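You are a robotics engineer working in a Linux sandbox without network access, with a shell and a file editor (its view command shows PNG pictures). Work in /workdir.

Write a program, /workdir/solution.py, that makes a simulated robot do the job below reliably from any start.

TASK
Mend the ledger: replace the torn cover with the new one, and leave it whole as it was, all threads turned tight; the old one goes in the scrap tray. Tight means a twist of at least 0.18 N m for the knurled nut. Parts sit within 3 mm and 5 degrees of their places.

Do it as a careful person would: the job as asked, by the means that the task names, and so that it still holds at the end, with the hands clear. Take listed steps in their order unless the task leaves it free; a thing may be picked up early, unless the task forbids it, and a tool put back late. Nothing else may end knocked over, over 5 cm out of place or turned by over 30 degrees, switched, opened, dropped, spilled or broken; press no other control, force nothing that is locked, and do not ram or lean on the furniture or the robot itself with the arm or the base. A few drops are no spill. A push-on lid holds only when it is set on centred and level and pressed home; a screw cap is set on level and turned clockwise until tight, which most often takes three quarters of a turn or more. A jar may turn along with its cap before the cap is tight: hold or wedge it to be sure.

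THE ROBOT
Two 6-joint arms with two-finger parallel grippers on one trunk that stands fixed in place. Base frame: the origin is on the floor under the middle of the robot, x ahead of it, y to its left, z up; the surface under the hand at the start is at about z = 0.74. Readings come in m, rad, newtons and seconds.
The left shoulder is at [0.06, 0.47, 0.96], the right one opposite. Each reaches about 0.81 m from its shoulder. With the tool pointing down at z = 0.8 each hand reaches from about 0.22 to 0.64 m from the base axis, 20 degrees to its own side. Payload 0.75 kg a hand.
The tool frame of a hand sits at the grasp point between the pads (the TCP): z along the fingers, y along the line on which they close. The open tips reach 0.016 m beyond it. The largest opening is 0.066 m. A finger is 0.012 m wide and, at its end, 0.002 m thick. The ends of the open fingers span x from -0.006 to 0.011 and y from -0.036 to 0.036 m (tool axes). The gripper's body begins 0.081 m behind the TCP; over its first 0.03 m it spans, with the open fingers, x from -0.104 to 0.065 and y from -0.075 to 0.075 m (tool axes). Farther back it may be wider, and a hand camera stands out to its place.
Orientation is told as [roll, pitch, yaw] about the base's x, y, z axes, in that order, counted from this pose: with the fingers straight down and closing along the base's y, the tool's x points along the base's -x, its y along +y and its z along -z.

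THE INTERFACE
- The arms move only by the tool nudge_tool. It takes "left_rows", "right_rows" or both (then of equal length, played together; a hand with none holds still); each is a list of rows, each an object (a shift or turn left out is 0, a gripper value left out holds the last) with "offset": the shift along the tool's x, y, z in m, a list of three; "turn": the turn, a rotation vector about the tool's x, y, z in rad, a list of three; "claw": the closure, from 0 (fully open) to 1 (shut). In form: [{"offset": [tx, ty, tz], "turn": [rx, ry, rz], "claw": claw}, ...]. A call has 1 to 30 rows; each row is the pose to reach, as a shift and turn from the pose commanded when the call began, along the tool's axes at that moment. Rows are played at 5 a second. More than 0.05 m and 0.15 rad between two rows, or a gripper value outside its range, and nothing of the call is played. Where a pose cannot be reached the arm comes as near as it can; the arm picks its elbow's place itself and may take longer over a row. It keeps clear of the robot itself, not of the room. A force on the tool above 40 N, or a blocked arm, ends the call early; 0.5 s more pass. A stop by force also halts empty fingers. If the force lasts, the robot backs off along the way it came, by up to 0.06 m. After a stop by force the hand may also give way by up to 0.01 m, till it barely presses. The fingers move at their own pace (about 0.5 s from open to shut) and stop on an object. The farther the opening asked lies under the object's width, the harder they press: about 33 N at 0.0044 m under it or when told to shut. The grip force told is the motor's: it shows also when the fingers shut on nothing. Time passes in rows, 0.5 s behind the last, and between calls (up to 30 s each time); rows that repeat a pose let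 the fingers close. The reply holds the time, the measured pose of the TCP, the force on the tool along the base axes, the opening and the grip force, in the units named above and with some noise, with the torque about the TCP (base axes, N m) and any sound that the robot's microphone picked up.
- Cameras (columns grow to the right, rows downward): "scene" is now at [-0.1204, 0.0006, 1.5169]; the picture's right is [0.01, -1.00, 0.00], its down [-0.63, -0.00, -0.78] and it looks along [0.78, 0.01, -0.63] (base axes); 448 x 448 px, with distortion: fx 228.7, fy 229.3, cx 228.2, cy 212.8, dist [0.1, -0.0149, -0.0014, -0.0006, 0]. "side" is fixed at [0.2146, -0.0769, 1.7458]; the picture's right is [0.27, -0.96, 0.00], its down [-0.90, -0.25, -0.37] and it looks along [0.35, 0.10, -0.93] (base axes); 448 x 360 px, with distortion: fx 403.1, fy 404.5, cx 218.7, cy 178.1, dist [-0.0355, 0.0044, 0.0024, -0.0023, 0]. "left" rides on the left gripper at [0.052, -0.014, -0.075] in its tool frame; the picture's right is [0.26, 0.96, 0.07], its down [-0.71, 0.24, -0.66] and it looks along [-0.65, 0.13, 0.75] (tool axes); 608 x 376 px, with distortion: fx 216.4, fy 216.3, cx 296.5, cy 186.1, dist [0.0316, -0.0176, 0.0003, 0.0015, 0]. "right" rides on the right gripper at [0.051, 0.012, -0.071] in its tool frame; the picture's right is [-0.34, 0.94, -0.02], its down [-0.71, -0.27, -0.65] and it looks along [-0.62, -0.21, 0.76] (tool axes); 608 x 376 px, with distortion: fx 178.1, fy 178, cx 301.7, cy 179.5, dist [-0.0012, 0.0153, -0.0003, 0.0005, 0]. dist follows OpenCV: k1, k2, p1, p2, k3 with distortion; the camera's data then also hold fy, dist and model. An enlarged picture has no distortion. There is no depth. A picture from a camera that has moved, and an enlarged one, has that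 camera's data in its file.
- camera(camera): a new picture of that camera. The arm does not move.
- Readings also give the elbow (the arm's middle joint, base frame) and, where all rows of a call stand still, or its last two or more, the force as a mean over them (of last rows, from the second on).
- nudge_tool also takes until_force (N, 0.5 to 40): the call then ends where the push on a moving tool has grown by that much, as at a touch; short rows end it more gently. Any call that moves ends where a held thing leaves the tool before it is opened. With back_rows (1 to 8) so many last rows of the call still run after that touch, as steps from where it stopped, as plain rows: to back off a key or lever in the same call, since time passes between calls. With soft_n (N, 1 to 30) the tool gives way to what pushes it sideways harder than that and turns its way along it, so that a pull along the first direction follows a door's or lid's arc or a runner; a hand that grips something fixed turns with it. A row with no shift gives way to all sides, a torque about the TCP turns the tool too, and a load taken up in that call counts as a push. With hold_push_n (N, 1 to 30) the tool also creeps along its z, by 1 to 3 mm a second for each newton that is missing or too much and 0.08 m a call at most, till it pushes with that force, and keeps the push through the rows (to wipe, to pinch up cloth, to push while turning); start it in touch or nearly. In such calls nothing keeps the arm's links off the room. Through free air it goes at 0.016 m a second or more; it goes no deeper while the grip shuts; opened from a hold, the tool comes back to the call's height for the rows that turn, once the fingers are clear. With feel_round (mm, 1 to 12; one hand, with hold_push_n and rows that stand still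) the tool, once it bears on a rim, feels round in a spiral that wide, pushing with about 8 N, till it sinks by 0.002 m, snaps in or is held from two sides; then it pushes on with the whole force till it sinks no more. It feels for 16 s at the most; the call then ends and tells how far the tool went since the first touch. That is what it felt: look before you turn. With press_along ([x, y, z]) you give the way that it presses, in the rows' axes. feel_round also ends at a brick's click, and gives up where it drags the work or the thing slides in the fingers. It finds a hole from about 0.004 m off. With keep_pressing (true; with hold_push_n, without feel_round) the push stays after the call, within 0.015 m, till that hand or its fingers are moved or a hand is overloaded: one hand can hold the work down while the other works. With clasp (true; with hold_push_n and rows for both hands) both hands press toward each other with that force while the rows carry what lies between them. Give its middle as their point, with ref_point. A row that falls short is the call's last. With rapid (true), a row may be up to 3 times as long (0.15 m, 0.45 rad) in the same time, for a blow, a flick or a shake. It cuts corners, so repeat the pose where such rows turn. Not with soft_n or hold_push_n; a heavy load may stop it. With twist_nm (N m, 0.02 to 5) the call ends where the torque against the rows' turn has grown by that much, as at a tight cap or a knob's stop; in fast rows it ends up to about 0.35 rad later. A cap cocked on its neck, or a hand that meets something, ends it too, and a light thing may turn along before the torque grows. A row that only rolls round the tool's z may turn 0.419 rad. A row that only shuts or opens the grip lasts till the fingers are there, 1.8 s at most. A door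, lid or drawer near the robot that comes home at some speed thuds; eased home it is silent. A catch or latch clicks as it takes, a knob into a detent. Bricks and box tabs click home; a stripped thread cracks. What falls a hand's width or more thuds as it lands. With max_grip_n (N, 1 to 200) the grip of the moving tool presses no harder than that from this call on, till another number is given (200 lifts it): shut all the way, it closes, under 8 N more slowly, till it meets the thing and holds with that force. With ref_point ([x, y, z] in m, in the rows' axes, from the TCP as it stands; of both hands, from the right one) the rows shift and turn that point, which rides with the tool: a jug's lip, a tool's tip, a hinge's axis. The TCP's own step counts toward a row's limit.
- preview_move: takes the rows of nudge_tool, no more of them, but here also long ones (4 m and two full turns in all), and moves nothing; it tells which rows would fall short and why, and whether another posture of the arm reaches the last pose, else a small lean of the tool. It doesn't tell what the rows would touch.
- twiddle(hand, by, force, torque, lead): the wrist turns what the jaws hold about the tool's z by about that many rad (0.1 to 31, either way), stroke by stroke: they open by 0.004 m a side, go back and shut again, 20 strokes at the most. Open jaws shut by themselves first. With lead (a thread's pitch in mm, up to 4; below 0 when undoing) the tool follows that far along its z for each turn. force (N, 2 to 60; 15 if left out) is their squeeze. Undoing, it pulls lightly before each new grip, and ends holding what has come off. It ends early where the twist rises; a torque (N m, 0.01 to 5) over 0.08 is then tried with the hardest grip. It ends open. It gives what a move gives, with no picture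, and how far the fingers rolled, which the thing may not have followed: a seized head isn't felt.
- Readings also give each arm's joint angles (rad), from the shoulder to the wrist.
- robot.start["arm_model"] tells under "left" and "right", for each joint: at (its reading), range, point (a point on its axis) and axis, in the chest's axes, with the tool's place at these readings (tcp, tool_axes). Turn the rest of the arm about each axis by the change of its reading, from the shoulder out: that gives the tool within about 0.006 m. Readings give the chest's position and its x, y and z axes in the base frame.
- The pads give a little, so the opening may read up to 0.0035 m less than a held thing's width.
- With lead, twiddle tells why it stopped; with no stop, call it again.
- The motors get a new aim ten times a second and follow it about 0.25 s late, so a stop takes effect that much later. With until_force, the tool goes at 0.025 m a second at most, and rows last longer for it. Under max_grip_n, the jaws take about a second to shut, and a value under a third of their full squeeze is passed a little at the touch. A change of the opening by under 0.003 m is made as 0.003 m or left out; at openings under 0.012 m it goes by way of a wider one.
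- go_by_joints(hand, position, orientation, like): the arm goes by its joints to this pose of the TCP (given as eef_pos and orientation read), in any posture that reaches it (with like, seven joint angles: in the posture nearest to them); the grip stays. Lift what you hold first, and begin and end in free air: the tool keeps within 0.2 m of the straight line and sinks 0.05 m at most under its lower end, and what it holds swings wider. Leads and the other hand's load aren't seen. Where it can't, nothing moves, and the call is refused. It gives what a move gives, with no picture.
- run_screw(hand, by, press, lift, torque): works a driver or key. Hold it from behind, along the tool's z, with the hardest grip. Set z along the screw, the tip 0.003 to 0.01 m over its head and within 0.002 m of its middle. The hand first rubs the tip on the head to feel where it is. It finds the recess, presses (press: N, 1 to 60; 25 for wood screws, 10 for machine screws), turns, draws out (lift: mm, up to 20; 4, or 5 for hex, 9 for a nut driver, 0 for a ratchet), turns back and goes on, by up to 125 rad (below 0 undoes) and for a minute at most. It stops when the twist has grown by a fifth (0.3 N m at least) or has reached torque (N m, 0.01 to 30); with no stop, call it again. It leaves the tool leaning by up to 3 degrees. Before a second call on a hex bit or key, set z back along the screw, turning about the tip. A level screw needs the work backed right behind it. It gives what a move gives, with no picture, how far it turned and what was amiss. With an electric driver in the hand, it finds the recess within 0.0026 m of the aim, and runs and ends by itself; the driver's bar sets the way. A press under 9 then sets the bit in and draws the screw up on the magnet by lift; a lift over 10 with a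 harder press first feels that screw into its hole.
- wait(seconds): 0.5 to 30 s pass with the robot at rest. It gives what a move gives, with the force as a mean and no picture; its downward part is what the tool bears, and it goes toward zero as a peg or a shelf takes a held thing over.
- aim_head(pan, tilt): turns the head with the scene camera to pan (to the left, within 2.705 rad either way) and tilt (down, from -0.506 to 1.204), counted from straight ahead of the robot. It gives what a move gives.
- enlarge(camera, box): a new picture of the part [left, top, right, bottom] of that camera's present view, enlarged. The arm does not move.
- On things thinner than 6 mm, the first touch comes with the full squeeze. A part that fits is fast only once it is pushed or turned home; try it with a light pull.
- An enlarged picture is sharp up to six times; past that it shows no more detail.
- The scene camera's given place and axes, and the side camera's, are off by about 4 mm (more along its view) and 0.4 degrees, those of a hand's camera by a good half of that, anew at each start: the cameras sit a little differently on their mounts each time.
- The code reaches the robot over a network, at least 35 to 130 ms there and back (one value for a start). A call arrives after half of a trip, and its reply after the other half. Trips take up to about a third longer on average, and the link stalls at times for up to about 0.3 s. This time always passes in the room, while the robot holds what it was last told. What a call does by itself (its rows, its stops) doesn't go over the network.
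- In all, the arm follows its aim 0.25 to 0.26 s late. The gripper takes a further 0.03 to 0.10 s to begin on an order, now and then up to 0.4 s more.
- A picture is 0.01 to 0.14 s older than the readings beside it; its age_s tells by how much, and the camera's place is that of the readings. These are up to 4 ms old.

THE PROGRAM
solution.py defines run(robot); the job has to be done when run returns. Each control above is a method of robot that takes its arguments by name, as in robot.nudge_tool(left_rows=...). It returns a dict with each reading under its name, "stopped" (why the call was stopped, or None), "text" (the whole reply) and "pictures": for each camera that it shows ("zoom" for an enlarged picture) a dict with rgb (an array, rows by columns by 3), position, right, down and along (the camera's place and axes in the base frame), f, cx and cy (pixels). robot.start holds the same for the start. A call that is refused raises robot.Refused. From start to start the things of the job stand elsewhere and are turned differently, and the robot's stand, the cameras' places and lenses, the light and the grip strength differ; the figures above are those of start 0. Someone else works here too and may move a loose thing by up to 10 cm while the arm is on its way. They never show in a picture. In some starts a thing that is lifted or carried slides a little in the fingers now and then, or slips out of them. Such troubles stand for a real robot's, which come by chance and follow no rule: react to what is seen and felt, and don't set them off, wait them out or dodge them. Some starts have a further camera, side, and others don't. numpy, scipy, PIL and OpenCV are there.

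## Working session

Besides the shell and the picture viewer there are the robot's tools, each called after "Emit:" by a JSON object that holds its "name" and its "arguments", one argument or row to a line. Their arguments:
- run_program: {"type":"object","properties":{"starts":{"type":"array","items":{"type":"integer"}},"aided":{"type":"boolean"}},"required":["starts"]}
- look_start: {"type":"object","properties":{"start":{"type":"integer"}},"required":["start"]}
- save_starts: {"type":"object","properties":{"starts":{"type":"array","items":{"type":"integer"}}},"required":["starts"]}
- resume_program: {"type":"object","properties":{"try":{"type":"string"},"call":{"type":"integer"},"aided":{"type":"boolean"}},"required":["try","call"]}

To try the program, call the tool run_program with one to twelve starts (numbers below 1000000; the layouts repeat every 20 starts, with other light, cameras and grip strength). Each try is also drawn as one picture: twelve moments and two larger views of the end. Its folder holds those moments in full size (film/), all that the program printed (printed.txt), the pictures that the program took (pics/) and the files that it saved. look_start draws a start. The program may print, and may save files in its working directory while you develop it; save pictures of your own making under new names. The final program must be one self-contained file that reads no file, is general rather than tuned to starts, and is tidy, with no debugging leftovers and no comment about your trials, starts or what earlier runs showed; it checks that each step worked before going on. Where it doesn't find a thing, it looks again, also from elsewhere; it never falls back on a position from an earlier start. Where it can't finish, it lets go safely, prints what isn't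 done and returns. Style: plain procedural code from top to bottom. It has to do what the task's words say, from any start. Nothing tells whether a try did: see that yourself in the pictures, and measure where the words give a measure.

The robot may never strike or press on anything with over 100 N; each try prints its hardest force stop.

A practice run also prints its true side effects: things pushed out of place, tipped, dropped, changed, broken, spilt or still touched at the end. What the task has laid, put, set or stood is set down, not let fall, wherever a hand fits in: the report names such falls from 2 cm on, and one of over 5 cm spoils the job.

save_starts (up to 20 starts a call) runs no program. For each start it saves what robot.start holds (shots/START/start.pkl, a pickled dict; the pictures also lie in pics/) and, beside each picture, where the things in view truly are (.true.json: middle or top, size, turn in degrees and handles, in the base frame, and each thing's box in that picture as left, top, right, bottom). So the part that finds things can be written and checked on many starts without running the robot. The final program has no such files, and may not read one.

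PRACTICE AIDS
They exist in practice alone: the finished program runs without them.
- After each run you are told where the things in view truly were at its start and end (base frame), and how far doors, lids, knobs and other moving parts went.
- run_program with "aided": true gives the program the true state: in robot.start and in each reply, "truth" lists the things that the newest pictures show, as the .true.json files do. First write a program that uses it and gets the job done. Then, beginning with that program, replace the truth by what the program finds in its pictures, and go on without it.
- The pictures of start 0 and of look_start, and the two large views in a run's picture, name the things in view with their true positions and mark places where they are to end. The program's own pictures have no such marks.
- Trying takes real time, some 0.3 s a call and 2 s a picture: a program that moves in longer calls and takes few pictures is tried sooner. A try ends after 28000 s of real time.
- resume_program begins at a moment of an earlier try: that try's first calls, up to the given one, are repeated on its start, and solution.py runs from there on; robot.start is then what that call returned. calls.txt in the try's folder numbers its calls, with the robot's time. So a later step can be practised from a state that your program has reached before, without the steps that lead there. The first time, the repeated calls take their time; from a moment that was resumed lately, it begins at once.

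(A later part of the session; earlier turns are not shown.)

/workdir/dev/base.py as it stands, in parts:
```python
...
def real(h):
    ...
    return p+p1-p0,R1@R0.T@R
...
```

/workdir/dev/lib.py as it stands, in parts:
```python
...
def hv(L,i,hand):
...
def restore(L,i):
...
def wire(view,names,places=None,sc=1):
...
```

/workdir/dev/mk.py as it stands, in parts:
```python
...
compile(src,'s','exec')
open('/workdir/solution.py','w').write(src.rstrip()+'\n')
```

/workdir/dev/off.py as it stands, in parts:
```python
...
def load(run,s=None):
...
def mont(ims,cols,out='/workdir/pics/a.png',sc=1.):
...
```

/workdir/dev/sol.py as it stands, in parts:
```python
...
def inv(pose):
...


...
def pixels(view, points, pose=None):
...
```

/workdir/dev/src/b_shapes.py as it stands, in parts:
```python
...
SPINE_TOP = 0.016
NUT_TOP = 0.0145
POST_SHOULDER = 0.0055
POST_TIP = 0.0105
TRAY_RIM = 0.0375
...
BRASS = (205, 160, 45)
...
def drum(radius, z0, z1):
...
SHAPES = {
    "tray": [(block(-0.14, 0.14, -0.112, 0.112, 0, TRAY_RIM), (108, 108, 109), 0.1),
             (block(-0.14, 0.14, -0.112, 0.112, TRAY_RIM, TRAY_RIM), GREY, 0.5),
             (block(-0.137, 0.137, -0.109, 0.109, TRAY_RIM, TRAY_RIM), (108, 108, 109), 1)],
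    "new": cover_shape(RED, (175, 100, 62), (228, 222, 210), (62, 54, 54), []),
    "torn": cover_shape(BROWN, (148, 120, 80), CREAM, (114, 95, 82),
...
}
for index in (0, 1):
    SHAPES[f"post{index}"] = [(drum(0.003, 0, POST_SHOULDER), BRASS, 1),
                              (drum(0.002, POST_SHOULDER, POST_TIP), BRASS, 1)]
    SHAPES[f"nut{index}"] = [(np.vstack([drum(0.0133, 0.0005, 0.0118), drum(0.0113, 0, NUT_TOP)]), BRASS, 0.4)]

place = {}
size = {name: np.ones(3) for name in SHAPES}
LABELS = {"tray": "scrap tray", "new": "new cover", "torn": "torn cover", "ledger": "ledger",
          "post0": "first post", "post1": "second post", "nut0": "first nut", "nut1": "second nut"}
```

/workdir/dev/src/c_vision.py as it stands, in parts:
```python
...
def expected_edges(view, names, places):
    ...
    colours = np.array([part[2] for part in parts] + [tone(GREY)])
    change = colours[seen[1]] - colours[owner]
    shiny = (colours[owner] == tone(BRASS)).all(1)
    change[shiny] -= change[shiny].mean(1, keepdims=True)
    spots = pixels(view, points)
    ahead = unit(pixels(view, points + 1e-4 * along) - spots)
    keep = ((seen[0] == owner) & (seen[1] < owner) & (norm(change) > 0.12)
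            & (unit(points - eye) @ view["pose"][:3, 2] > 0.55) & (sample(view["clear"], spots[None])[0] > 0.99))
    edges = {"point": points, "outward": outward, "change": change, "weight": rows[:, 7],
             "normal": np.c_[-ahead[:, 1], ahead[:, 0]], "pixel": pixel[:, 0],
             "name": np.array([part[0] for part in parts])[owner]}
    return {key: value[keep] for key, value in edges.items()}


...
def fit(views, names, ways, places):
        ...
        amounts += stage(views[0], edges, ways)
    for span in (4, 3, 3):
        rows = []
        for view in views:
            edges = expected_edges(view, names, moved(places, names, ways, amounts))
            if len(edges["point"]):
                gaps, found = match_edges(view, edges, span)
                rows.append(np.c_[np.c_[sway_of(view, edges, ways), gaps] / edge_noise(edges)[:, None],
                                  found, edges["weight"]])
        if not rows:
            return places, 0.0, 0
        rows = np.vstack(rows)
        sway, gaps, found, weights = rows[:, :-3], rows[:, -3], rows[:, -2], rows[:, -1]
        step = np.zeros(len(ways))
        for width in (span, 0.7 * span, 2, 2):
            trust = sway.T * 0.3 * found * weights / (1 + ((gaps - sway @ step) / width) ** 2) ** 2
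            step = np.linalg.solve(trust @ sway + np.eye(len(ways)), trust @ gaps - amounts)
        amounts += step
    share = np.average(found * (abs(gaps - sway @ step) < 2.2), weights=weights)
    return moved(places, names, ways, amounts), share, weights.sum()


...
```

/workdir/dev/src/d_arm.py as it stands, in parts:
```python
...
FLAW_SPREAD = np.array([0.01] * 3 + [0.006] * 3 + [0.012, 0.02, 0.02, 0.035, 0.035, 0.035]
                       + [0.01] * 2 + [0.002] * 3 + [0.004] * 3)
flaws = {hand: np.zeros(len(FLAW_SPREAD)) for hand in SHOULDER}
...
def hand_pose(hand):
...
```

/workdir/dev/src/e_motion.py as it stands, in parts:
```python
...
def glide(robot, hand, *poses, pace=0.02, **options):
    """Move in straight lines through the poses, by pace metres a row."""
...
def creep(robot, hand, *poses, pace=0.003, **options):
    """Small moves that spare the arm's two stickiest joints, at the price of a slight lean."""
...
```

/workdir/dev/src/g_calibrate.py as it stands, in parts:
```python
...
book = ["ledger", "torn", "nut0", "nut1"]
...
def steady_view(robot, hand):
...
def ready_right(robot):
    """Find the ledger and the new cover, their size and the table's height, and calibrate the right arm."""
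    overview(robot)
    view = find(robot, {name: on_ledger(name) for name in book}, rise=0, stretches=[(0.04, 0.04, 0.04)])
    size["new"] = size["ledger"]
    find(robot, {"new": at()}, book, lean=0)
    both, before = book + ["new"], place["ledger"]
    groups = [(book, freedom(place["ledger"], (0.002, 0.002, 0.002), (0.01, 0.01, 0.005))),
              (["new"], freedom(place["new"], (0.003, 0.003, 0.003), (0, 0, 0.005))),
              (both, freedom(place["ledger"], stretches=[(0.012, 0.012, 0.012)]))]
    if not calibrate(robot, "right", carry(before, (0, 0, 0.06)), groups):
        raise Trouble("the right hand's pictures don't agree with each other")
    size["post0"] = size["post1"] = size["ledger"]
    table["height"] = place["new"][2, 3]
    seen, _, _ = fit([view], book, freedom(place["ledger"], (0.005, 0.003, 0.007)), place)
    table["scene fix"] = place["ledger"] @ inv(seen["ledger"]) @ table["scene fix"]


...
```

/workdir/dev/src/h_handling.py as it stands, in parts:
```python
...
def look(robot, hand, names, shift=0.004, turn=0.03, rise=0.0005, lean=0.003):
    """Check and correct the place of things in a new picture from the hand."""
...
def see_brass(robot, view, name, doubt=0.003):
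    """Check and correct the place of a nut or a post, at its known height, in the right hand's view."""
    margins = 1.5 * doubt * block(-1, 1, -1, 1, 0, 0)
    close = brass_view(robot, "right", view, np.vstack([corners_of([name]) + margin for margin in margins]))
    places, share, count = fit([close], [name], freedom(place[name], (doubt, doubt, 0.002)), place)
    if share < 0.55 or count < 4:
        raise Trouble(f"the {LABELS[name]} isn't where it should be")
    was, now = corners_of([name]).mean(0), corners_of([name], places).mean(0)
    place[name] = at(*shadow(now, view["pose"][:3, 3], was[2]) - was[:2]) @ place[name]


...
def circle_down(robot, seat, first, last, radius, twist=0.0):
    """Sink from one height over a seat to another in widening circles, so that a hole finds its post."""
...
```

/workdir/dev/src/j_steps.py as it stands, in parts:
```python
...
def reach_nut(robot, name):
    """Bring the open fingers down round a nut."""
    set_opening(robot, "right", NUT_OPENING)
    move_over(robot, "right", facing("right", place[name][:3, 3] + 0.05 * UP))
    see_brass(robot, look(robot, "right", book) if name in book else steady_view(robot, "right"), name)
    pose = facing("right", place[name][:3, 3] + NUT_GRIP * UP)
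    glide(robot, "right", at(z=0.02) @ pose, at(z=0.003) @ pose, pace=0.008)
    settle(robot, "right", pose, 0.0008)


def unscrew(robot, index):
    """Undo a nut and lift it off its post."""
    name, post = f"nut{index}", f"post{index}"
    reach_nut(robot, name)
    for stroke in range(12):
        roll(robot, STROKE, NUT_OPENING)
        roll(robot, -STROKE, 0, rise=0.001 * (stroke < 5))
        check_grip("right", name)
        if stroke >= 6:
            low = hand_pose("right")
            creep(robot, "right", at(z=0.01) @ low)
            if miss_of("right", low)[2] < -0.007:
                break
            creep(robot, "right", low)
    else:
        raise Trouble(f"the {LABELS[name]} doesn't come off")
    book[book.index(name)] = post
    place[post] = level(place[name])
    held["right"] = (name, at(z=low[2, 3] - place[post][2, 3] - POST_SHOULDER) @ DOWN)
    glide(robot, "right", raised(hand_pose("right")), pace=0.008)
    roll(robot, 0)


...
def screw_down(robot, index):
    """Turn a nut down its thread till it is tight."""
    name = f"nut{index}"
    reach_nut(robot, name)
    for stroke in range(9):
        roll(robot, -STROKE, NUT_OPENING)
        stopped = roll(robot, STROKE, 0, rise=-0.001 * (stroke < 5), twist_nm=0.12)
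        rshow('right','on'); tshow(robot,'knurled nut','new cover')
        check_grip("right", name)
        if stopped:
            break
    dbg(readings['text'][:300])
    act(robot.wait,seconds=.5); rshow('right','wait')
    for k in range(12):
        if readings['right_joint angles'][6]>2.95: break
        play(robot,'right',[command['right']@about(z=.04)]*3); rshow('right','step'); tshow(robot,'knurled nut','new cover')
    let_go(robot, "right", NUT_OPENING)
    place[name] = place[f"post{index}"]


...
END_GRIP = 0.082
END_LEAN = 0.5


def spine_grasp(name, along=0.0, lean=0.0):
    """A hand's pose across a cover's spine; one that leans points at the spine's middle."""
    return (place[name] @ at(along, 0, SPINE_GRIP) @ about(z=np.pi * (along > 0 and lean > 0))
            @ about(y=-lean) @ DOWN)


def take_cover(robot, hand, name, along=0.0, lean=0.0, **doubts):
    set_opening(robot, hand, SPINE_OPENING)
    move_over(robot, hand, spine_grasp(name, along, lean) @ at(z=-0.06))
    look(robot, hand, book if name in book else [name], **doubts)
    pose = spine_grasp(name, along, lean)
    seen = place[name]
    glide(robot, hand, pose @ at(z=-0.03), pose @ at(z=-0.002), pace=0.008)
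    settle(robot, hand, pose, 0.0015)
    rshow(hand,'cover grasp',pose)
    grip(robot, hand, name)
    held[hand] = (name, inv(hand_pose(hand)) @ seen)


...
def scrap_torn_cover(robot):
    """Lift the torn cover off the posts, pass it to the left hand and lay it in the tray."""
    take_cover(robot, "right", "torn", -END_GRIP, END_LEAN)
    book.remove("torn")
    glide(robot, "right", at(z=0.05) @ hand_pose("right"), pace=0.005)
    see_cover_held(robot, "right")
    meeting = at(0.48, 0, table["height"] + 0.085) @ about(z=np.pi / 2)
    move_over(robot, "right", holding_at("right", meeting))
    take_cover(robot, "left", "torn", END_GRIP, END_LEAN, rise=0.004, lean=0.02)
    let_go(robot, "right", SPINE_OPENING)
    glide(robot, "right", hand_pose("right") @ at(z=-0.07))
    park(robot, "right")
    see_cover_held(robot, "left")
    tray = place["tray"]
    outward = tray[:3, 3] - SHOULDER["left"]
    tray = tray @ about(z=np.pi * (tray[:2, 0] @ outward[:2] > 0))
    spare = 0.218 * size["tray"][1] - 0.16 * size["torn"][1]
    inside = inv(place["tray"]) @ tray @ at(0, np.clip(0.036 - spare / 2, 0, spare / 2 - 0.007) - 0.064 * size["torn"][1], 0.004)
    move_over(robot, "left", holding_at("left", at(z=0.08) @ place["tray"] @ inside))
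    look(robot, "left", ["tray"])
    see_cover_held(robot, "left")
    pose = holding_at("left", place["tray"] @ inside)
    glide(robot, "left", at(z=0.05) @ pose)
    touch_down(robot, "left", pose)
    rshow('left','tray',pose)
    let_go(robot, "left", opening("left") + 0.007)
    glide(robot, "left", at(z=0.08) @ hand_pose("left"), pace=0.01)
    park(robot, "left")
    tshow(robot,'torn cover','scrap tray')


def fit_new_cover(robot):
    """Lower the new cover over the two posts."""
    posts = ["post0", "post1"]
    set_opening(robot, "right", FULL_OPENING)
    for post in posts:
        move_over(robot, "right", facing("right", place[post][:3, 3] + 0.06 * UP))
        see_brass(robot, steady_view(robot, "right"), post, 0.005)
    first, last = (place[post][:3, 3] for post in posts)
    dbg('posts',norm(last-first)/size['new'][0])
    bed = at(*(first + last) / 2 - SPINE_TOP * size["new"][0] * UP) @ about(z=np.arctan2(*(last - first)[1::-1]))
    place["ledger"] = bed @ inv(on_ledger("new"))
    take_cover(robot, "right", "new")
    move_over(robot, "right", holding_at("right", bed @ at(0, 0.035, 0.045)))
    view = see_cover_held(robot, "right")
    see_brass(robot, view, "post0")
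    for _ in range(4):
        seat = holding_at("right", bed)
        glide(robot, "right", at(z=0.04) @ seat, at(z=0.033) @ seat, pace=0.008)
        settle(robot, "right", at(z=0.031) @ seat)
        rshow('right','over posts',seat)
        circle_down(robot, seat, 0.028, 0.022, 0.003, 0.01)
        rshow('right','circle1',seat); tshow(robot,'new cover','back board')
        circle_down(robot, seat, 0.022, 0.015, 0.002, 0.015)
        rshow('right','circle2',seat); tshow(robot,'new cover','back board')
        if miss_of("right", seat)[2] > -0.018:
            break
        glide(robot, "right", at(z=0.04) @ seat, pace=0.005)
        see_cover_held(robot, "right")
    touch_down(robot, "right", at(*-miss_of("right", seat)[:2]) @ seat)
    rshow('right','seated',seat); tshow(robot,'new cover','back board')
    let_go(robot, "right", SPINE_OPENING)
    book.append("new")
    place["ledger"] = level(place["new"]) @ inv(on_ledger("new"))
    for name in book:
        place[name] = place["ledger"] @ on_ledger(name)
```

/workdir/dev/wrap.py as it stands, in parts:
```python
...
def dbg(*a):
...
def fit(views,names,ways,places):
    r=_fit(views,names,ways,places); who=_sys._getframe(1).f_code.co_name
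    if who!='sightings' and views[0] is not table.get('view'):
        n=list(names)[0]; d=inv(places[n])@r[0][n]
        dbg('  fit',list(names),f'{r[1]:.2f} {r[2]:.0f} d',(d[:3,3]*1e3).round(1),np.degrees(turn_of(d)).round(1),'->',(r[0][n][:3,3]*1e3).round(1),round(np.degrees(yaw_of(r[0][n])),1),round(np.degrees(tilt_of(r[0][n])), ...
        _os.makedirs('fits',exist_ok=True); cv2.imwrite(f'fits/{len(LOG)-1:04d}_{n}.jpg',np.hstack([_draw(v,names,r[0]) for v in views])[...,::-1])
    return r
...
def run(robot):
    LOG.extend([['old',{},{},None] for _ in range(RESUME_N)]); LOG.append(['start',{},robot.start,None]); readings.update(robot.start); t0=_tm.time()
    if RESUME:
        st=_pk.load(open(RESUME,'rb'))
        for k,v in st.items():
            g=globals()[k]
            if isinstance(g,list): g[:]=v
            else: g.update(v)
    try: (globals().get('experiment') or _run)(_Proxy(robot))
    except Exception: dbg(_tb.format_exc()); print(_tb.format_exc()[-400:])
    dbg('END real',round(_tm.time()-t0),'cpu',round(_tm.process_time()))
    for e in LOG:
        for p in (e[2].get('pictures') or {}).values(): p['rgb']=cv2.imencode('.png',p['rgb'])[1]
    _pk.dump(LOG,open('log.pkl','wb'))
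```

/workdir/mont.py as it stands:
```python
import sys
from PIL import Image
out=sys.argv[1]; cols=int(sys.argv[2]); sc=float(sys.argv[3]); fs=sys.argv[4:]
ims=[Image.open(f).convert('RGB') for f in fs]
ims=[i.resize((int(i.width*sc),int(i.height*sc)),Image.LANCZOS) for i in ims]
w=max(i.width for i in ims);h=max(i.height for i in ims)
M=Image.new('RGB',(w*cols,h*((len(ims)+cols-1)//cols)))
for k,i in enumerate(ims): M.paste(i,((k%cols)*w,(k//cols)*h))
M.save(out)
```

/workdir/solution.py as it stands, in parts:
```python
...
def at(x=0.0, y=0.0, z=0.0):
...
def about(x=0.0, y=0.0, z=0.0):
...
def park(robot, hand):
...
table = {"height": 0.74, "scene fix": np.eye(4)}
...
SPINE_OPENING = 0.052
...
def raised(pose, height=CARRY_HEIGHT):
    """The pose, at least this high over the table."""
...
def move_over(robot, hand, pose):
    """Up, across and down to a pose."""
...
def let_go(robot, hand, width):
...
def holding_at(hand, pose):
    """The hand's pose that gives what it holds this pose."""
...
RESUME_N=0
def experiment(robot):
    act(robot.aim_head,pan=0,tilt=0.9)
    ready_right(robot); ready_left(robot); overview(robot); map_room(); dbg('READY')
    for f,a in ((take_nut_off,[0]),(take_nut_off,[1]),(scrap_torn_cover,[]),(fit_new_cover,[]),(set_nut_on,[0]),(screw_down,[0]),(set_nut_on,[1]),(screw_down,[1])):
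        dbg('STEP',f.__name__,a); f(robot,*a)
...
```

```bash
cd /workdir/dev; python - <<'E'
s=open('src/j_steps.py').read()
s=s.replace("END_LEAN","END_PITCH").replace("along=0.0, lean=0.0","along=0.0, pitch=0.0").replace("along, lean)","along, pitch)").replace("lean > 0","pitch > 0").replace("y=-lean","y=-pitch")
open('src/j_steps.py','w').write(s)
s=open('src/d_arm.py').read()
s=s.replace("[0.002] * 3 + [0.004] * 3)","[0.002, 0.002, 0.004] + [0.004] * 3)")
open('src/d_arm.py','w').write(s)
s=open('wrap.py').read()
s=s.replace("except Exception: dbg(_tb.format_exc()); print(_tb.format_exc()[-400:])","except Exception as e: dbg('EXC',repr(e),[(f.name,f.line[:60]) for f in _tb.extract_tb(e.__traceback__)[-4:]]); print(repr(e))")
open('wrap.py','w').write(s)
E
cat > x5.py <<'E'
def experiment(robot):
    take_cover(robot, "left", "torn", END_GRIP, END_PITCH, rise=0.004, lean=0.02)
E
python - <<'E'
s=open('/workdir/dev/src/j_steps.py').read()
a=s.index('    let_go(robot, "right", SPINE_OPENING)\n    glide'); b=s.index('def fit_new_cover')
open('/workdir/dev/x5.py','a').write(s[a:b].rstrip()+'''
    for f,a in ((fit_new_cover,[]),(set_nut_on,[0]),(screw_down,[0]),(set_nut_on,[1]),(screw_down,[1])):
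        dbg('STEP',f.__name__,a); f(robot,*a)
    move_over(robot,'right',raised(hand_pose('right'),.15)); park(robot,'right')
''')
E
python mk.py x5.py 17 7 160; python - <<'E'
s=open('/workdir/solution.py').read()
s=s.replace('def experiment(robot):\n','def experiment(robot):\n    move_over(robot, "right", holding_at("right", at(0.48, 0, table["height"] + 0.085) @ about(z=np.pi / 2)))\n')
open('/workdir/solution.py','w').write(s)
E
cd ../runs; python ../mont.py ../pics/a.png 2 1 017_start7/fits/{0090,0124,0160}* 017_start9/fits/{0090,0124,0158}*
```

```text
camera None
```

View /workdir/pics/a.png

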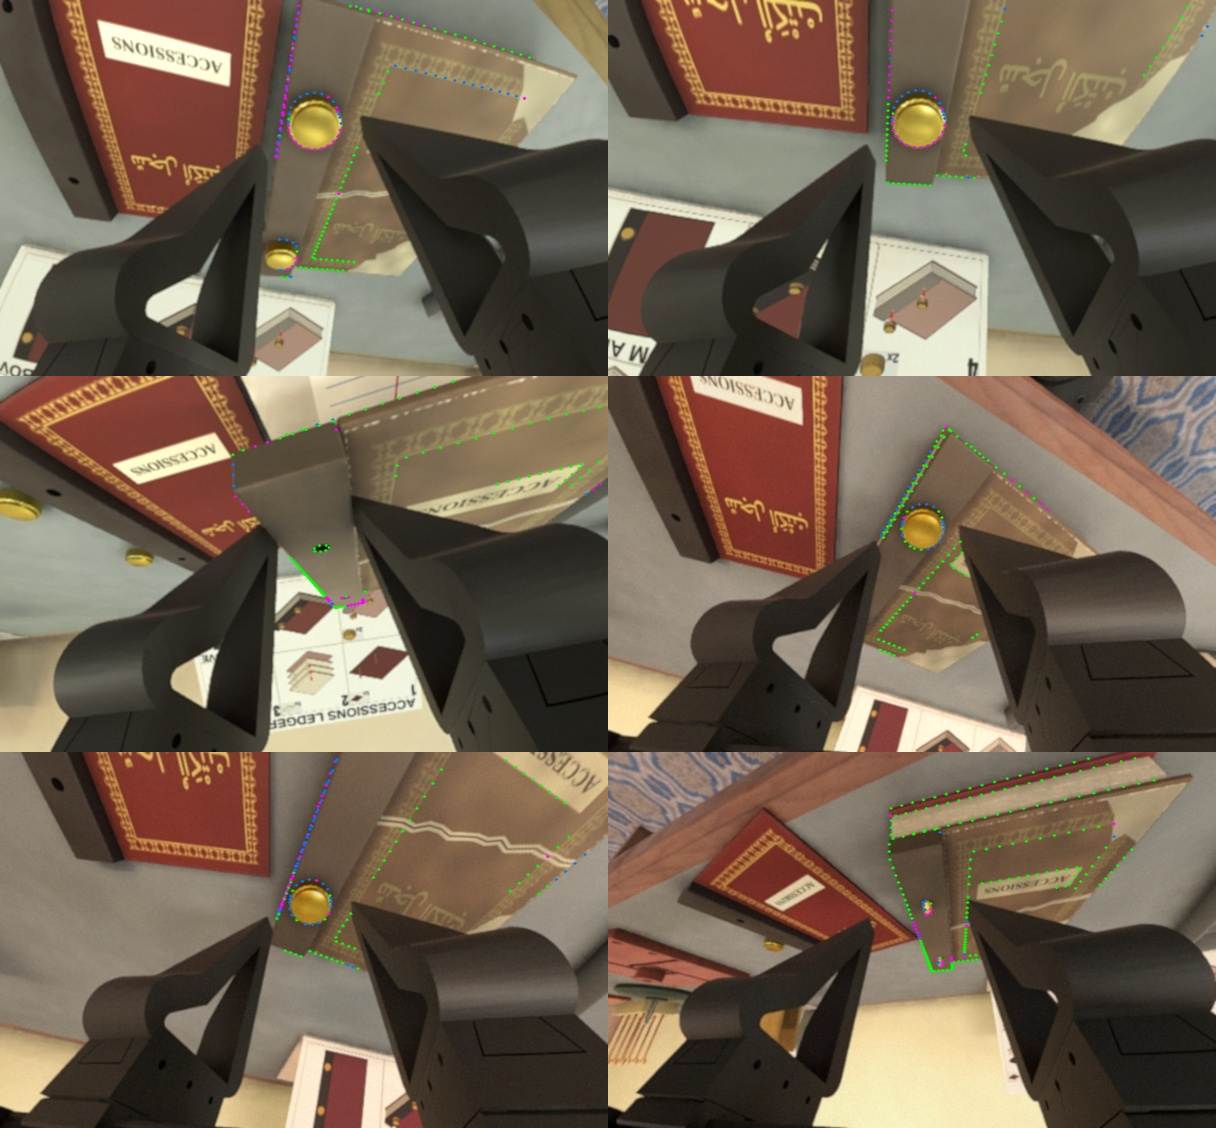

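Emit:
{"name": "resume_program", "arguments": {
  "try": "017_start7",
  "call": 160,
  "aided": true
}}

```text
start 7: the program ran to its end; ended at 290 s after 17 calls; force stops 0; side effects: ar torn is still touched; picture: runs/018_start7/film.png
truly, at the start (base frame, m): back board middle [0.436, -0.129, 0.759], turned -78.0 degrees; page section middle [0.437, -0.131, 0.739], turned -78.0 degrees; page section middle [0.437, -0.131, 0.748], turned -78.0 degrees; page section middle [0.437, -0.131, 0.757], turned -78.0 degrees; new cover middle [0.456, -0.306, 0.738], turned -81.0 degrees; knurled nut middle [0.387, -0.206, 0.787], turned -146.0 degrees; knurled nut middle [0.512, -0.179, 0.786], turned 20.0 degrees; torn cover middle [0.436, -0.129, 0.77], turned -78.0 degrees; scrap tray top [0.489, 0.216, 0.734], turned -89.0 degrees; scrap tray middle [0.489, 0.216, 0.746], turned -89.0 degrees; guide card middle [0.414, 0.466, 0.786], turned -93.0 degrees
truly, at the end (base frame, m): back board middle [0.435, -0.13, 0.759], turned -78.0 degrees; page section middle [0.435, -0.131, 0.739], turned -78.0 degrees; page section middle [0.436, -0.131, 0.748], turned -78.0 degrees; page section middle [0.436, -0.131, 0.757], turned -78.0 degrees; new cover middle [0.456, -0.306, 0.738], turned -80.0 degrees; knurled nut middle [0.419, -0.43, 0.738], turned 137.0 degrees; knurled nut middle [0.53, -0.411, 0.738], turned -52.0 degrees; torn cover middle [0.487, 0.207, 0.815], turned 91.0 degrees; scrap tray middle [0.489, 0.216, 0.746], turned -89.0 degrees; guide card middle [0.414, 0.466, 0.786], turned -93.0 degrees; guide card middle [0.416, 0.504, 0.786], turned -93.0 degrees; guide card middle [0.419, 0.542, 0.786], turned -93.0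 degrees; guide card middle [0.421, 0.579, 0.786], turned -93.0 degrees; guide stand middle [0.421, 0.579, 0.744], turned -93.0 degrees; guide card middle [0.423, 0.617, 0.786], turned -93.0 degrees; guide card middle [0.426, 0.655, 0.786], turned -93.0 degrees
Trouble("the scrap tray isn't where it was")
```

```bash
cd /workdir/runs/; for d in 018*; do echo $d; cat $d/dbg.txt | cut -c1-290; done
```

```text
018_start7
166 t271   fit ['torn'] 0.72 89 d [0.6 0.5 1.1] [ 0.1 -0.3 -0.4] -> [478.4  -2.3 817.7] 90.1 0.6
168 t275 cover grasp [478.8  80.5 838.3] miss [-0.5 -0.6  0.5] [ 0.1 -0.4 -0.1] q6 -1.295 F [-6.2, 3.5, 1.4] M [0.02, -0.11, 0.08] w 0.052 0.0
174 t283   fit ['torn'] 0.78 84 d [ 0.  -0.6 -1. ] [-0.2  0.2  0.4] -> [479.7  -1.4 815.9] 90.4 0.6
177 t289   fit ['tray'] 0.92 12 d [-0.   1.5  0. ] [ 0.  -0.   0.4] -> [470.4 226.7 732.9] 1.8 0.0
177 t289   fit ['tray'] 0.92 12 d [-0.   1.6  0. ] [ 0.  -0.   0.5] -> [470.4 226.8 732.9] 1.8 0.0
177 t289 EXC Trouble("the scrap tray isn't where it was") [('run', "try: (globals().get('experiment') or _run)(_Proxy(robot))"), ('experiment', 'look(robot, "left", ["tray"])'), ('look', 'raise Trouble(f"the {LABELS[names[0]]} isn\'t where it was")')]
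177 t289 END real 17 cpu 1
```

```bash
cd /workdir/dev; python - <<'E'
for f in ('src/j_steps.py','x5.py'):
    s=open(f).read()
    s=s.replace('''holding_at("left", at(z=0.08) @ place["tray"] @ inside))''','''holding_at("left", place["tray"] @ inside @ at(0.03, 0.11, 0.08)))''')
    s=s.replace('''glide(robot, "left", at(z=0.05) @ pose)''','''glide(robot, "left", at(z=0.075) @ pose, at(z=0.045) @ pose, pace=0.012)''')
    s=s.replace('''look(robot, "right", book) if name in book else steady_view(robot, "right"), name)''','''steady_view(robot, "right"), name, 0.004)''')
    s=s.replace('''        look(robot, "right", book)
        beside''','''        see_brass(robot, steady_view(robot, "right"), post, 0.004)
        beside''')
    if f=='x5.py': s=s.replace('def experiment(robot):\n','def experiment(robot):\n    move_over(robot, "right", holding_at("right", at(0.48, 0, table["height"] + 0.085) @ about(z=np.pi / 2)))\n')
    open(f,'w').write(s)
s=open('src/c_vision.py').read()
s=s.replace('''    edges = {"point": points, "outward": outward,''','''    edges = {"point": points, "along": along,''')
s=s.replace("""                                  found, edges["weight"]])""","""                                  found, edges["weight"], edges["along"][:, :2]])""")
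s=s.replace("""        sway, gaps, found, weights = rows[:, :-3], rows[:, -3], rows[:, -2], rows[:, -1]
""","""        sway, (gaps, found, weights), along = rows[:, :-5], rows[:, -5:-2].T, rows[:, -2:]
""")
s=s.replace("""    share = np.average(found * (abs(gaps - sway @ step) < 2.2), weights=weights)
    return""","""    matched = found * (abs(gaps - sway @ step) < 2.2)
    share = np.average(matched, weights=weights)
    extent = np.eye(2) + along.T * weights @ along
    table['weakest'] = np.linalg.eigvals(inv(extent) @ (share * np.eye(2) + along.T * weights * matched @ along)).real.min()
    return""")
open('src/c_vision.py','w').write(s)
s=open('wrap.py').read()
s=s.replace("f'{r[1]:.2f} {r[2]:.0f} d'","f'{r[1]:.2f}/{table.get(\"weakest\",0):.2f} {r[2]:.0f} d'").replace("'  fit',list(names),","'  fit',n+'+'*(len(names)>1),")
open('wrap.py','w').write(s)
E
grep -n '"outward"' src/*; python mk.py x5.py 17 7 160
```

```text
camera None
```

Emit:
{"name": "resume_program", "arguments": {
  "try": "017_start7",
  "call": 160,
  "aided": true
}}

```text
start 7: the program ran to its end; ended at 332 s after 51 calls; force stops 0; side effects: ar cover is still touched; picture: runs/019_start7/film.png
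truly, at the start (base frame, m): back board middle [0.436, -0.129, 0.759], turned -78.0 degrees; page section middle [0.437, -0.131, 0.739], turned -78.0 degrees; page section middle [0.437, -0.131, 0.748], turned -78.0 degrees; page section middle [0.437, -0.131, 0.757], turned -78.0 degrees; new cover middle [0.456, -0.306, 0.738], turned -81.0 degrees; knurled nut middle [0.387, -0.206, 0.787], turned -146.0 degrees; knurled nut middle [0.512, -0.179, 0.786], turned 20.0 degrees; torn cover middle [0.436, -0.129, 0.77], turned -78.0 degrees; scrap tray top [0.489, 0.216, 0.734], turned -89.0 degrees; scrap tray middle [0.489, 0.216, 0.746], turned -89.0 degrees; guide card middle [0.414, 0.466, 0.786], turned -93.0 degrees
truly, at the end (base frame, m): back board middle [0.435, -0.13, 0.759], turned -78.0 degrees; page section middle [0.435, -0.131, 0.739], turned -78.0 degrees; page section middle [0.436, -0.131, 0.748], turned -78.0 degrees; page section middle [0.436, -0.131, 0.757], turned -78.0 degrees; new cover middle [0.427, -0.095, 0.813], turned -79.0 degrees; knurled nut middle [0.419, -0.43, 0.738], turned 137.0 degrees; knurled nut middle [0.53, -0.411, 0.738], turned -52.0 degrees; torn cover middle [0.492, 0.2, 0.742], turned 91.0 degrees; scrap tray top [0.489, 0.216, 0.734], turned -89.0 degrees; guide card middle [0.419, 0.542, 0.786], turned -93.0 degrees; guide card middle [0.416, 0.504, 0.786], turned -93.0 degrees; guide card middle [0.414, 0.466, 0.786], turned -93.0 degrees; guide card middle [0.421, 0.579, 0.786], turned -93.0 degrees; guide card middle [0.423, 0.617, 0.786], turned -93.0 degrees; guide card middle [0.426, 0.655, 0.786], turned -93.0 degrees; guide stand middle [0.421, 0.579, 0.744], turned -93.0 degrees
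Trouble("the first post isn't where it should be")
```

```bash
cd /workdir/runs/; for d in 019*; do echo $d; cat $d/dbg.txt | cut -c1-290; done
```

```text
019_start7
166 t271   fit torn 0.60/0.54 94 d [1.  0.5 0.9] [ 0.2 -0.2 -0.4] -> [477.8  -1.4 817.7] 89.8 0.5
168 t275 cover grasp [477.4  81.1 838.8] miss [ 0.8 -0.4  0.3] [ 0.2 -0.4  0.3] q6 -1.302 F [-4.7, 2.1, 3.2] M [0.11, 0.01, -0.01] w 0.052 0.1
174 t283   fit torn 0.78/0.65 84 d [ 0.2 -0.7 -1. ] [-0.3 -0.   0.5] -> [478.5  -0.7 816. ] 90.1 0.3
177 t289   fit tray 0.88/0.86 58 d [-0.4 -0.3 -0.2] [-0.  -0.1 -0.1] -> [470.1 224.9 732.7] 1.3 0.1
179 t290   fit torn 0.73/0.72 85 d [-0.   0.5 -4.1] [ 0.2 -2.7 -0.3] -> [439.6 171.1 807.5] -178.4 3.3
183 t298 tray [389.7 272.  763.3] miss [-4.1  3.2 -3.7] [0.2 1.1 0.2] q6 2.339 F [-0.2, 0.8, 0.5] M [-0.41, -0.36, -0.08] w 0.0337 31.2
187 t304     TRUE torn [0.492, 0.2, 0.742] 91 0; scra [0.489, 0.216, 0.734] -89 None;
187 t304 STEP fit_new_cover []
193 t310   fit post0 0.65/0.34 17 d [-0.6  0.4 -0.5] [ 0. -0.  0.] -> [ 372.2 -199.7  785.5] 11.9 0.2
198 t314   fit post1 0.59/0.42 17 d [-0.2  0.  -0.8] [ 0.  0. -0.] -> [ 497.4 -173.7  784.8] 11.9 0.1
198 t314 posts 0.1244326391145432
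203 t319   fit new 0.78/0.75 84 d [-0.9  0.7  0.6] [0.1 0.  0.1] -> [ 453.9 -364.2  737.4] 10.1 0.1
206 t324 cover grasp [ 454.6 -363.8  759.2] miss [-0.8 -0.4  0.2] [-0.2  0.4  0.1] q6 0.098 F [6.1, 1.5, -5.3] M [0.04, 0.14, -0.16] w 0.052 0.0
210 t331   fit new 0.95/0.89 64 d [ 0.9  0.8 -0.4] [ 0.2  0.3 -0.3] -> [ 426.9 -152.9  811.4] 11.6 1.0
211 t331   fit post0 0.55/0.40 11 d [0.3 0.2 0. ] [ 0. -0.  0.] -> [ 372.2 -199.6  786. ] 11.9 0.2
211 t331 EXC Trouble("the first post isn't where it should be") [('run', "try: (globals().get('experiment') or _run)(_Proxy(robot))"), ('experiment', "dbg('STEP',f.__name__,a); f(robot,*a)"), ('fit_new_cover', 'see_brass(robot, view, "post0")'), ('see_brass', 'raise Trouble(f"the {LABELS[n
211 t331 END real 45 cpu 1
```

```bash
cd /workdir/dev; cat > t.py <<'E'
from lib import *
ims=[]
for run,ii,n in ((19,193,'post0'),(19,198,'post1'),(19,211,'post0'),(15,86,'post0')):
    L=load(run,7); restore(L,min(ii,len(L)-2)); v=hv(L,ii,'right')
    c=pixels(v,place[n][:3,3]).astype(int); x0=max(c[0]-70,0);y0=max(c[1]-100,0)
    ims.append(wire(v,[n],sc=3)[3*y0:3*y0+600,3*x0:3*x0+420])
restore(L,85); L=load(19,7)
mont(ims+[list(L[i][2]['pictures'].values())[0]['rgb'][:,94:514] for i in (192,197,210,177)],4)
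E
python t.py
```

```text
(no output)
```

View /workdir/pics/a.png

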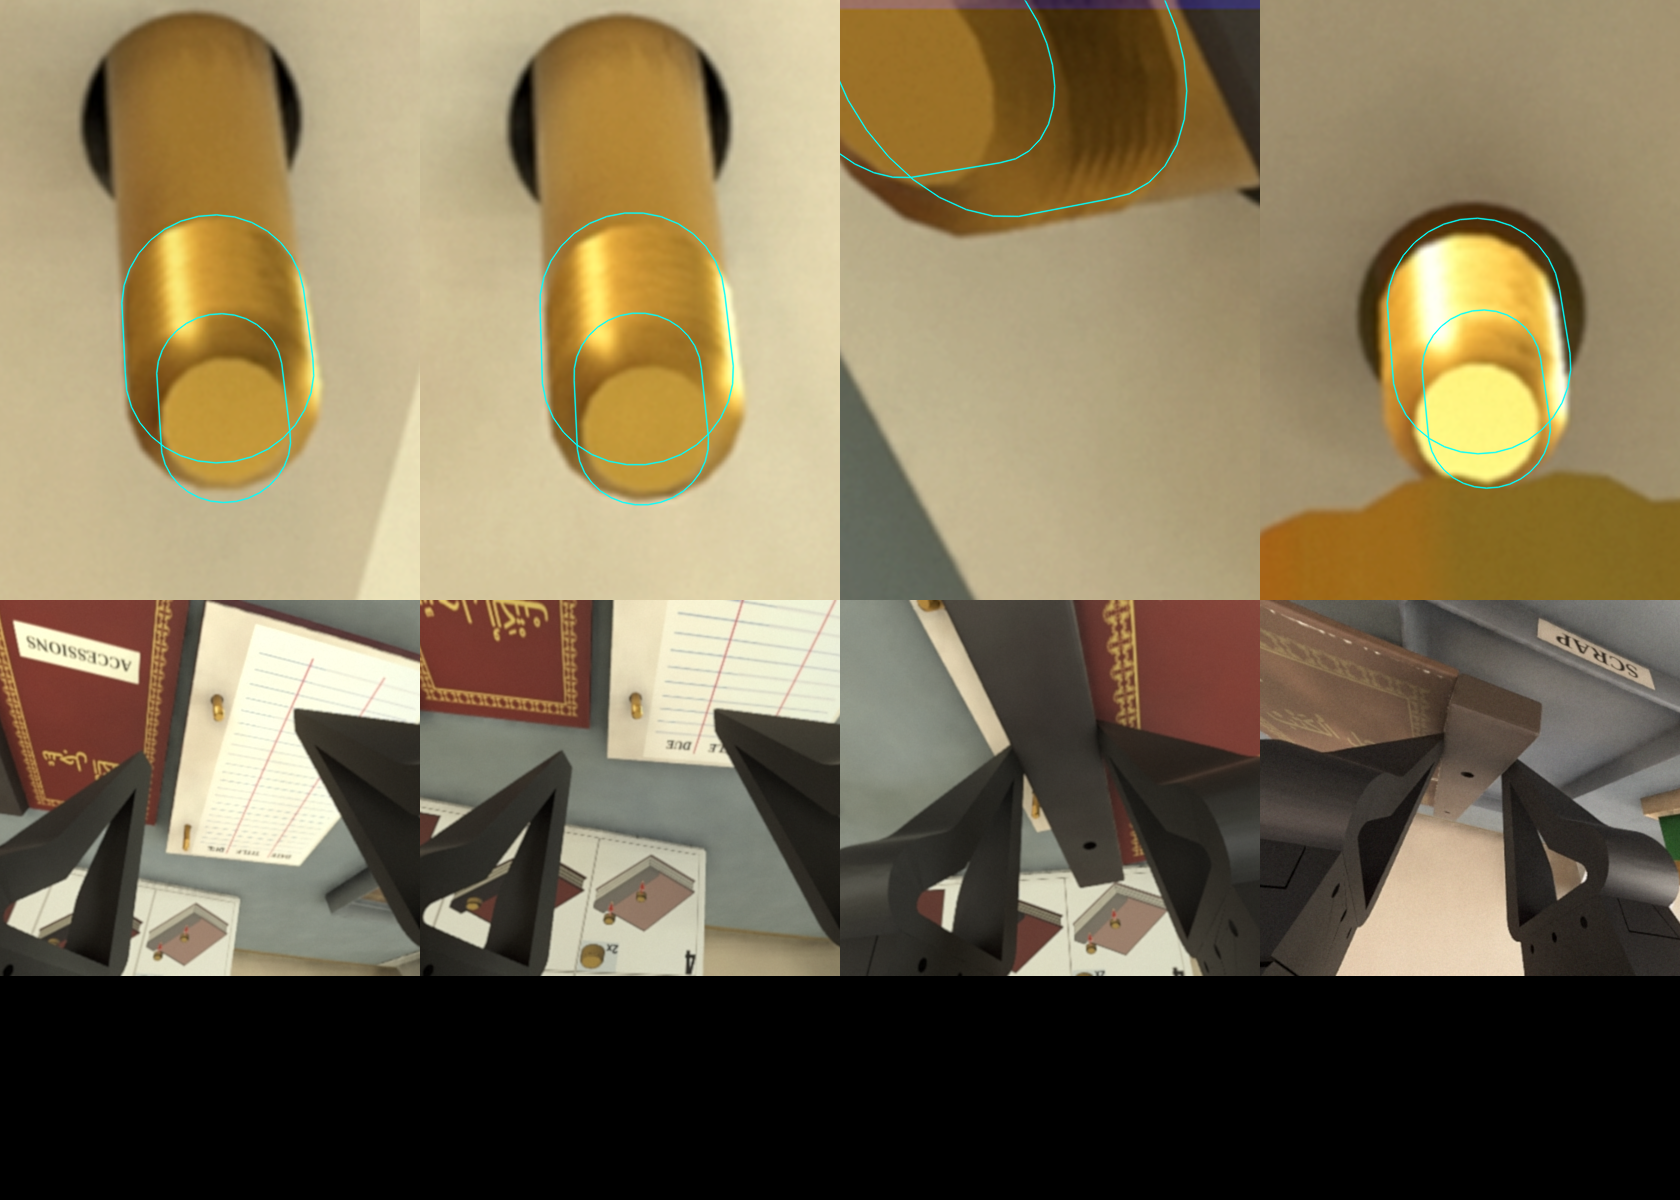

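```bash
cd /workdir/dev; python - <<'E'
s=open('src/b_shapes.py').read()
s=s.replace("POST_SHOULDER = 0.0055\nPOST_TIP = 0.0105","THREAD_START = 0.0055\nPOST_TIP = 0.0095")
a=s.index('for index in (0, 1):'); b=s.index('    SHAPES[f"nut')
s=s[:a]+'''for index in (0, 1):
    for kind, foot in (("tip", 0.0), ("post", -SPINE_TOP)):
        SHAPES[f"{kind}{index}"] = [(np.vstack([drum(0.003, foot, 0.0075), drum(0.00185, 0, POST_TIP)]), BRASS, 0.4)]
'''+s[b:]
s=s.replace('''"post0": "first post", "post1": "second post", "nut0"''','''"post0": "first post", "post1": "second post", "tip0": "first post's tip", "tip1": "second post's tip",
          "nut0"''')
open('src/b_shapes.py','w').write(s)
s=open('src/g_calibrate.py').read()
s=s.replace('''    size["post0"] = size["post1"] = size["ledger"]''','''    size.update(dict.fromkeys(["post0", "post1", "tip0", "tip1"], size["ledger"]))''')
open('src/g_calibrate.py','w').write(s)
s=open('src/h_handling.py').read()
s=s.replace("if share < 0.55 or count < 4:","if share < 0.5 or count < 3:")
open('src/h_handling.py','w').write(s)
s=open('src/j_steps.py').read()
s=s.replace("POST_SHOULDER","THREAD_START").replace('name, post = f"nut{index}", f"post{index}"','name, post = f"nut{index}", f"tip{index}"').replace('place[f"post{index}"]','place[f"tip{index}"]')
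s=s.replace('''    book.remove("torn")
''','''    book[:] = ["ledger", "post0", "post1"]
    for index in (0, 1):
        place[f"post{index}"] = place.pop(f"tip{index}")
''')
s=s.replace('''bed @ at(0, 0.035, 0.045)''','''bed @ at(-0.04, 0.038, 0.045)''')
s=s.replace('''        circle_down(robot, seat, 0.028, 0.022, 0.003, 0.01)
''','''        circle_down(robot, seat, 0.027, 0.0225, 0.003, 0.012)
''').replace('''        circle_down(robot, seat, 0.022, 0.015, 0.002, 0.015)
''','''        creep(robot, "right", at(z=-0.004) @ hand_pose("right"))
''').replace("> -0.018","> -0.021").replace('''    book.append("new")
''','''    book[:] = ["ledger", "new", "tip0", "tip1"]
    del place["post0"], place["post1"]
''')
open('src/j_steps.py','w').write(s)
s=open('x5.py').read()
s=s.replace('def experiment(robot):\n','def experiment(robot):\n    size.update(dict.fromkeys(["post0", "post1", "tip0", "tip1"], size["ledger"]))\n')
open('x5.py','w').write(s)
E
python mk.py x5.py 17 7 160
```

```text
camera None
```

Emit:
{"name": "resume_program", "arguments": {
  "try": "017_start7",
  "call": 160,
  "aided": true
}}

```text
start 7: the program ran to its end; ended at 363 s after 75 calls; force stops 0; side effects: none; picture: runs/020_start7/film.png
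truly, at the start (base frame, m): back board middle [0.436, -0.129, 0.759], turned -78.0 degrees; page section middle [0.437, -0.131, 0.739], turned -78.0 degrees; page section middle [0.437, -0.131, 0.748], turned -78.0 degrees; page section middle [0.437, -0.131, 0.757], turned -78.0 degrees; new cover middle [0.456, -0.306, 0.738], turned -81.0 degrees; knurled nut middle [0.387, -0.206, 0.787], turned -146.0 degrees; knurled nut middle [0.512, -0.179, 0.786], turned 20.0 degrees; torn cover middle [0.436, -0.129, 0.77], turned -78.0 degrees; scrap tray top [0.489, 0.216, 0.734], turned -89.0 degrees; scrap tray middle [0.489, 0.216, 0.746], turned -89.0 degrees; guide card middle [0.414, 0.466, 0.786], turned -93.0 degrees
truly, at the end (base frame, m): back board middle [0.435, -0.13, 0.759], turned -78.0 degrees; page section middle [0.435, -0.132, 0.739], turned -78.0 degrees; page section middle [0.435, -0.132, 0.748], turned -78.0 degrees; page section middle [0.435, -0.132, 0.757], turned -78.0 degrees; new cover middle [0.435, -0.131, 0.77], turned -79.0 degrees; knurled nut middle [0.417, -0.436, 0.738], turned 146.0 degrees; knurled nut middle [0.53, -0.411, 0.738], turned -52.0 degrees; torn cover middle [0.49, 0.2, 0.742], turned 91.0 degrees; scrap tray top [0.489, 0.216, 0.734], turned -89.0 degrees; guide card middle [0.419, 0.542, 0.786], turned -93.0 degrees; guide card middle [0.416, 0.504, 0.786], turned -93.0 degrees; guide card middle [0.414, 0.466, 0.786], turned -93.0 degrees; guide card middle [0.421, 0.579, 0.786], turned -93.0 degrees; guide card middle [0.423, 0.617, 0.786], turned -93.0 degrees; guide card middle [0.426, 0.655, 0.786], turned -93.0 degrees; guide stand middle [0.421, 0.579, 0.744], turned -93.0 degrees
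Trouble('the right hand was stopped: stopped in row 9 (right hand): the held thing left the tool; the commanded pose is now the measured one')
```

```bash
cd /workdir/runs/; for d in 020*; do echo $d; cat $d/dbg.txt | cut -c1-290; done
```

```text
020_start7
166 t271   fit torn 0.62/0.61 96 d [1.  0.4 1. ] [ 0.2 -0.2 -0.4] -> [477.9  -1.4 817.7] 89.8 0.5
168 t275 cover grasp [477.8  81.8 838.7] miss [ 0.4 -1.   0.4] [ 0.2 -0.3  0.3] q6 -1.304 F [-3.8, 1.8, 3.6] M [0.13, 0.1, -0.01] w 0.052 0.1
174 t282   fit torn 0.73/0.56 85 d [-0.4 -0.8 -0.9] [-0.3  0.   0.4] -> [478.6  -1.  816. ] 90.2 0.3
177 t289   fit tray 0.88/0.88 57 d [-0.3 -0.2 -0.3] [-0.  -0.1 -0.1] -> [470.2 225.  732.7] 1.3 0.1
179 t290   fit torn 0.87/0.90 84 d [-0.3  0.4 -0.4] [ 0.2  0.  -0.2] -> [439.6 170.6 811.1] -178.7 0.6
183 t298 tray [388.  272.8 763.5] miss [-2.6  2.6 -3.8] [0.  0.5 0.1] q6 2.079 F [-1.9, 2.3, 0.1] M [-0.35, -0.28, -0.13] w 0.0337 30.8
187 t304     TRUE torn [0.49, 0.2, 0.742] 91 0; scra [0.489, 0.216, 0.734] -89 None;
187 t304 STEP fit_new_cover []
193 t309   fit post0 0.73/0.59 10 d [-0.6  0.2 -0.4] [ 0. -0.  0.] -> [ 372.2 -199.9  785.5] 11.9 0.2
198 t313   fit post1 0.69/0.58 10 d [-0.3  0.2 -0.4] [ 0.  0. -0.] -> [ 497.3 -173.5  785.2] 11.9 0.1
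198 t313 posts 0.1245162063253102
203 t319   fit new 0.78/0.75 84 d [-0.7  0.4  0.7] [0.1 0.  0.1] -> [ 454.2 -364.4  737.5] 10.1 0.1
206 t323 cover grasp [ 453.5 -364.5  758.3] miss [0.6 0.1 1.1] [-0.1  0.   0.2] q6 0.098 F [2.7, -0.8, -4.7] M [0.04, 0.0, 0.08] w 0.052 0.1
210 t331   fit new 0.94/0.84 68 d [ 0.7  0.5 -0.1] [ 0.2  0.2 -0.2] -> [ 388.8 -156.4  811.4] 11.7 0.2
211 t331   fit post0 0.83/0.66 12 d [ 0.3  0.  -0.4] [ 0. -0.  0.] -> [ 372.4 -199.9  785.6] 11.9 0.2
213 t335 over posts [ 433.4 -188.   821.6] miss [ -0.4   0.6 -31.4] [ 0.2 -0.3 -0. ] q6 0.461 F [-3.7, -2.5, 1.3] M [-0.17, 0.02, 0.15] w 0.0337 31.5
214 t341 circle1 [ 433.1 -189.4  809.6] miss [ -0.    2.  -19.4] [ 0.5 -0.8 -0.1] q6 0.457 F [1.6, 0.1, 0.5] M [0.04, -0.13, 0.04] w 0.0337 31.3
215 t341     TRUE back [0.435, -0.13, 0.759] -78 0; new  [0.434, -0.132, 0.79] -78 1;
216 t342 circle2 [ 433.  -189.1  804. ] miss [  0.1   1.7 -13.8] [ 0.5 -0.9 -0. ] q6 0.457 F [-3.1, -1.8, 1.1] M [-0.07, -0.05, -0.02] w 0.0337 30.9
217 t342     TRUE back [0.435, -0.13, 0.759] -78 0; new  [0.434, -0.132, 0.784] -78 1;
221 t346 seated [ 433.6 -188.6  789.3] miss [-0.5  1.2  0.8] [0.2 0.1 0.1] q6 0.466 F [-5.0, -3.7, 0.3] M [0.01, -0.39, -0.03] w 0.0337 31.2
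222 t346     TRUE back [0.435, -0.13, 0.759] -78 0; new  [0.435, -0.131, 0.77] -79 0;
223 t348 STEP set_nut_on [0]
230 t355   fit nut0 0.91/0.84 14 d [ 0.6 -0.3 -1.4] [0. 0. 0.] -> [ 408.3 -424.1  736.1] 7.5 0.0
235 t360 STOPPED nudge_tool stopped in row 9 (right hand): the held thing left the tool; the commanded pose is now the measured one
235 t360 EXTRA {'stopped in row 9 (right hand)': 'the held thing left the tool; the commanded pose is now the measured one'}
235 t363 EXC Trouble('the right hand was stopped: stopped in row 9 (right hand): the held thing left the tool; the commanded pose is now the measured one') [('move_over', 'glide(robot, hand, raised(hand_pose(hand)), raised(pose), po'), ('glide', 'return follow(robot, hand, path, **options)
235 t363 END real 80 cpu 1
```

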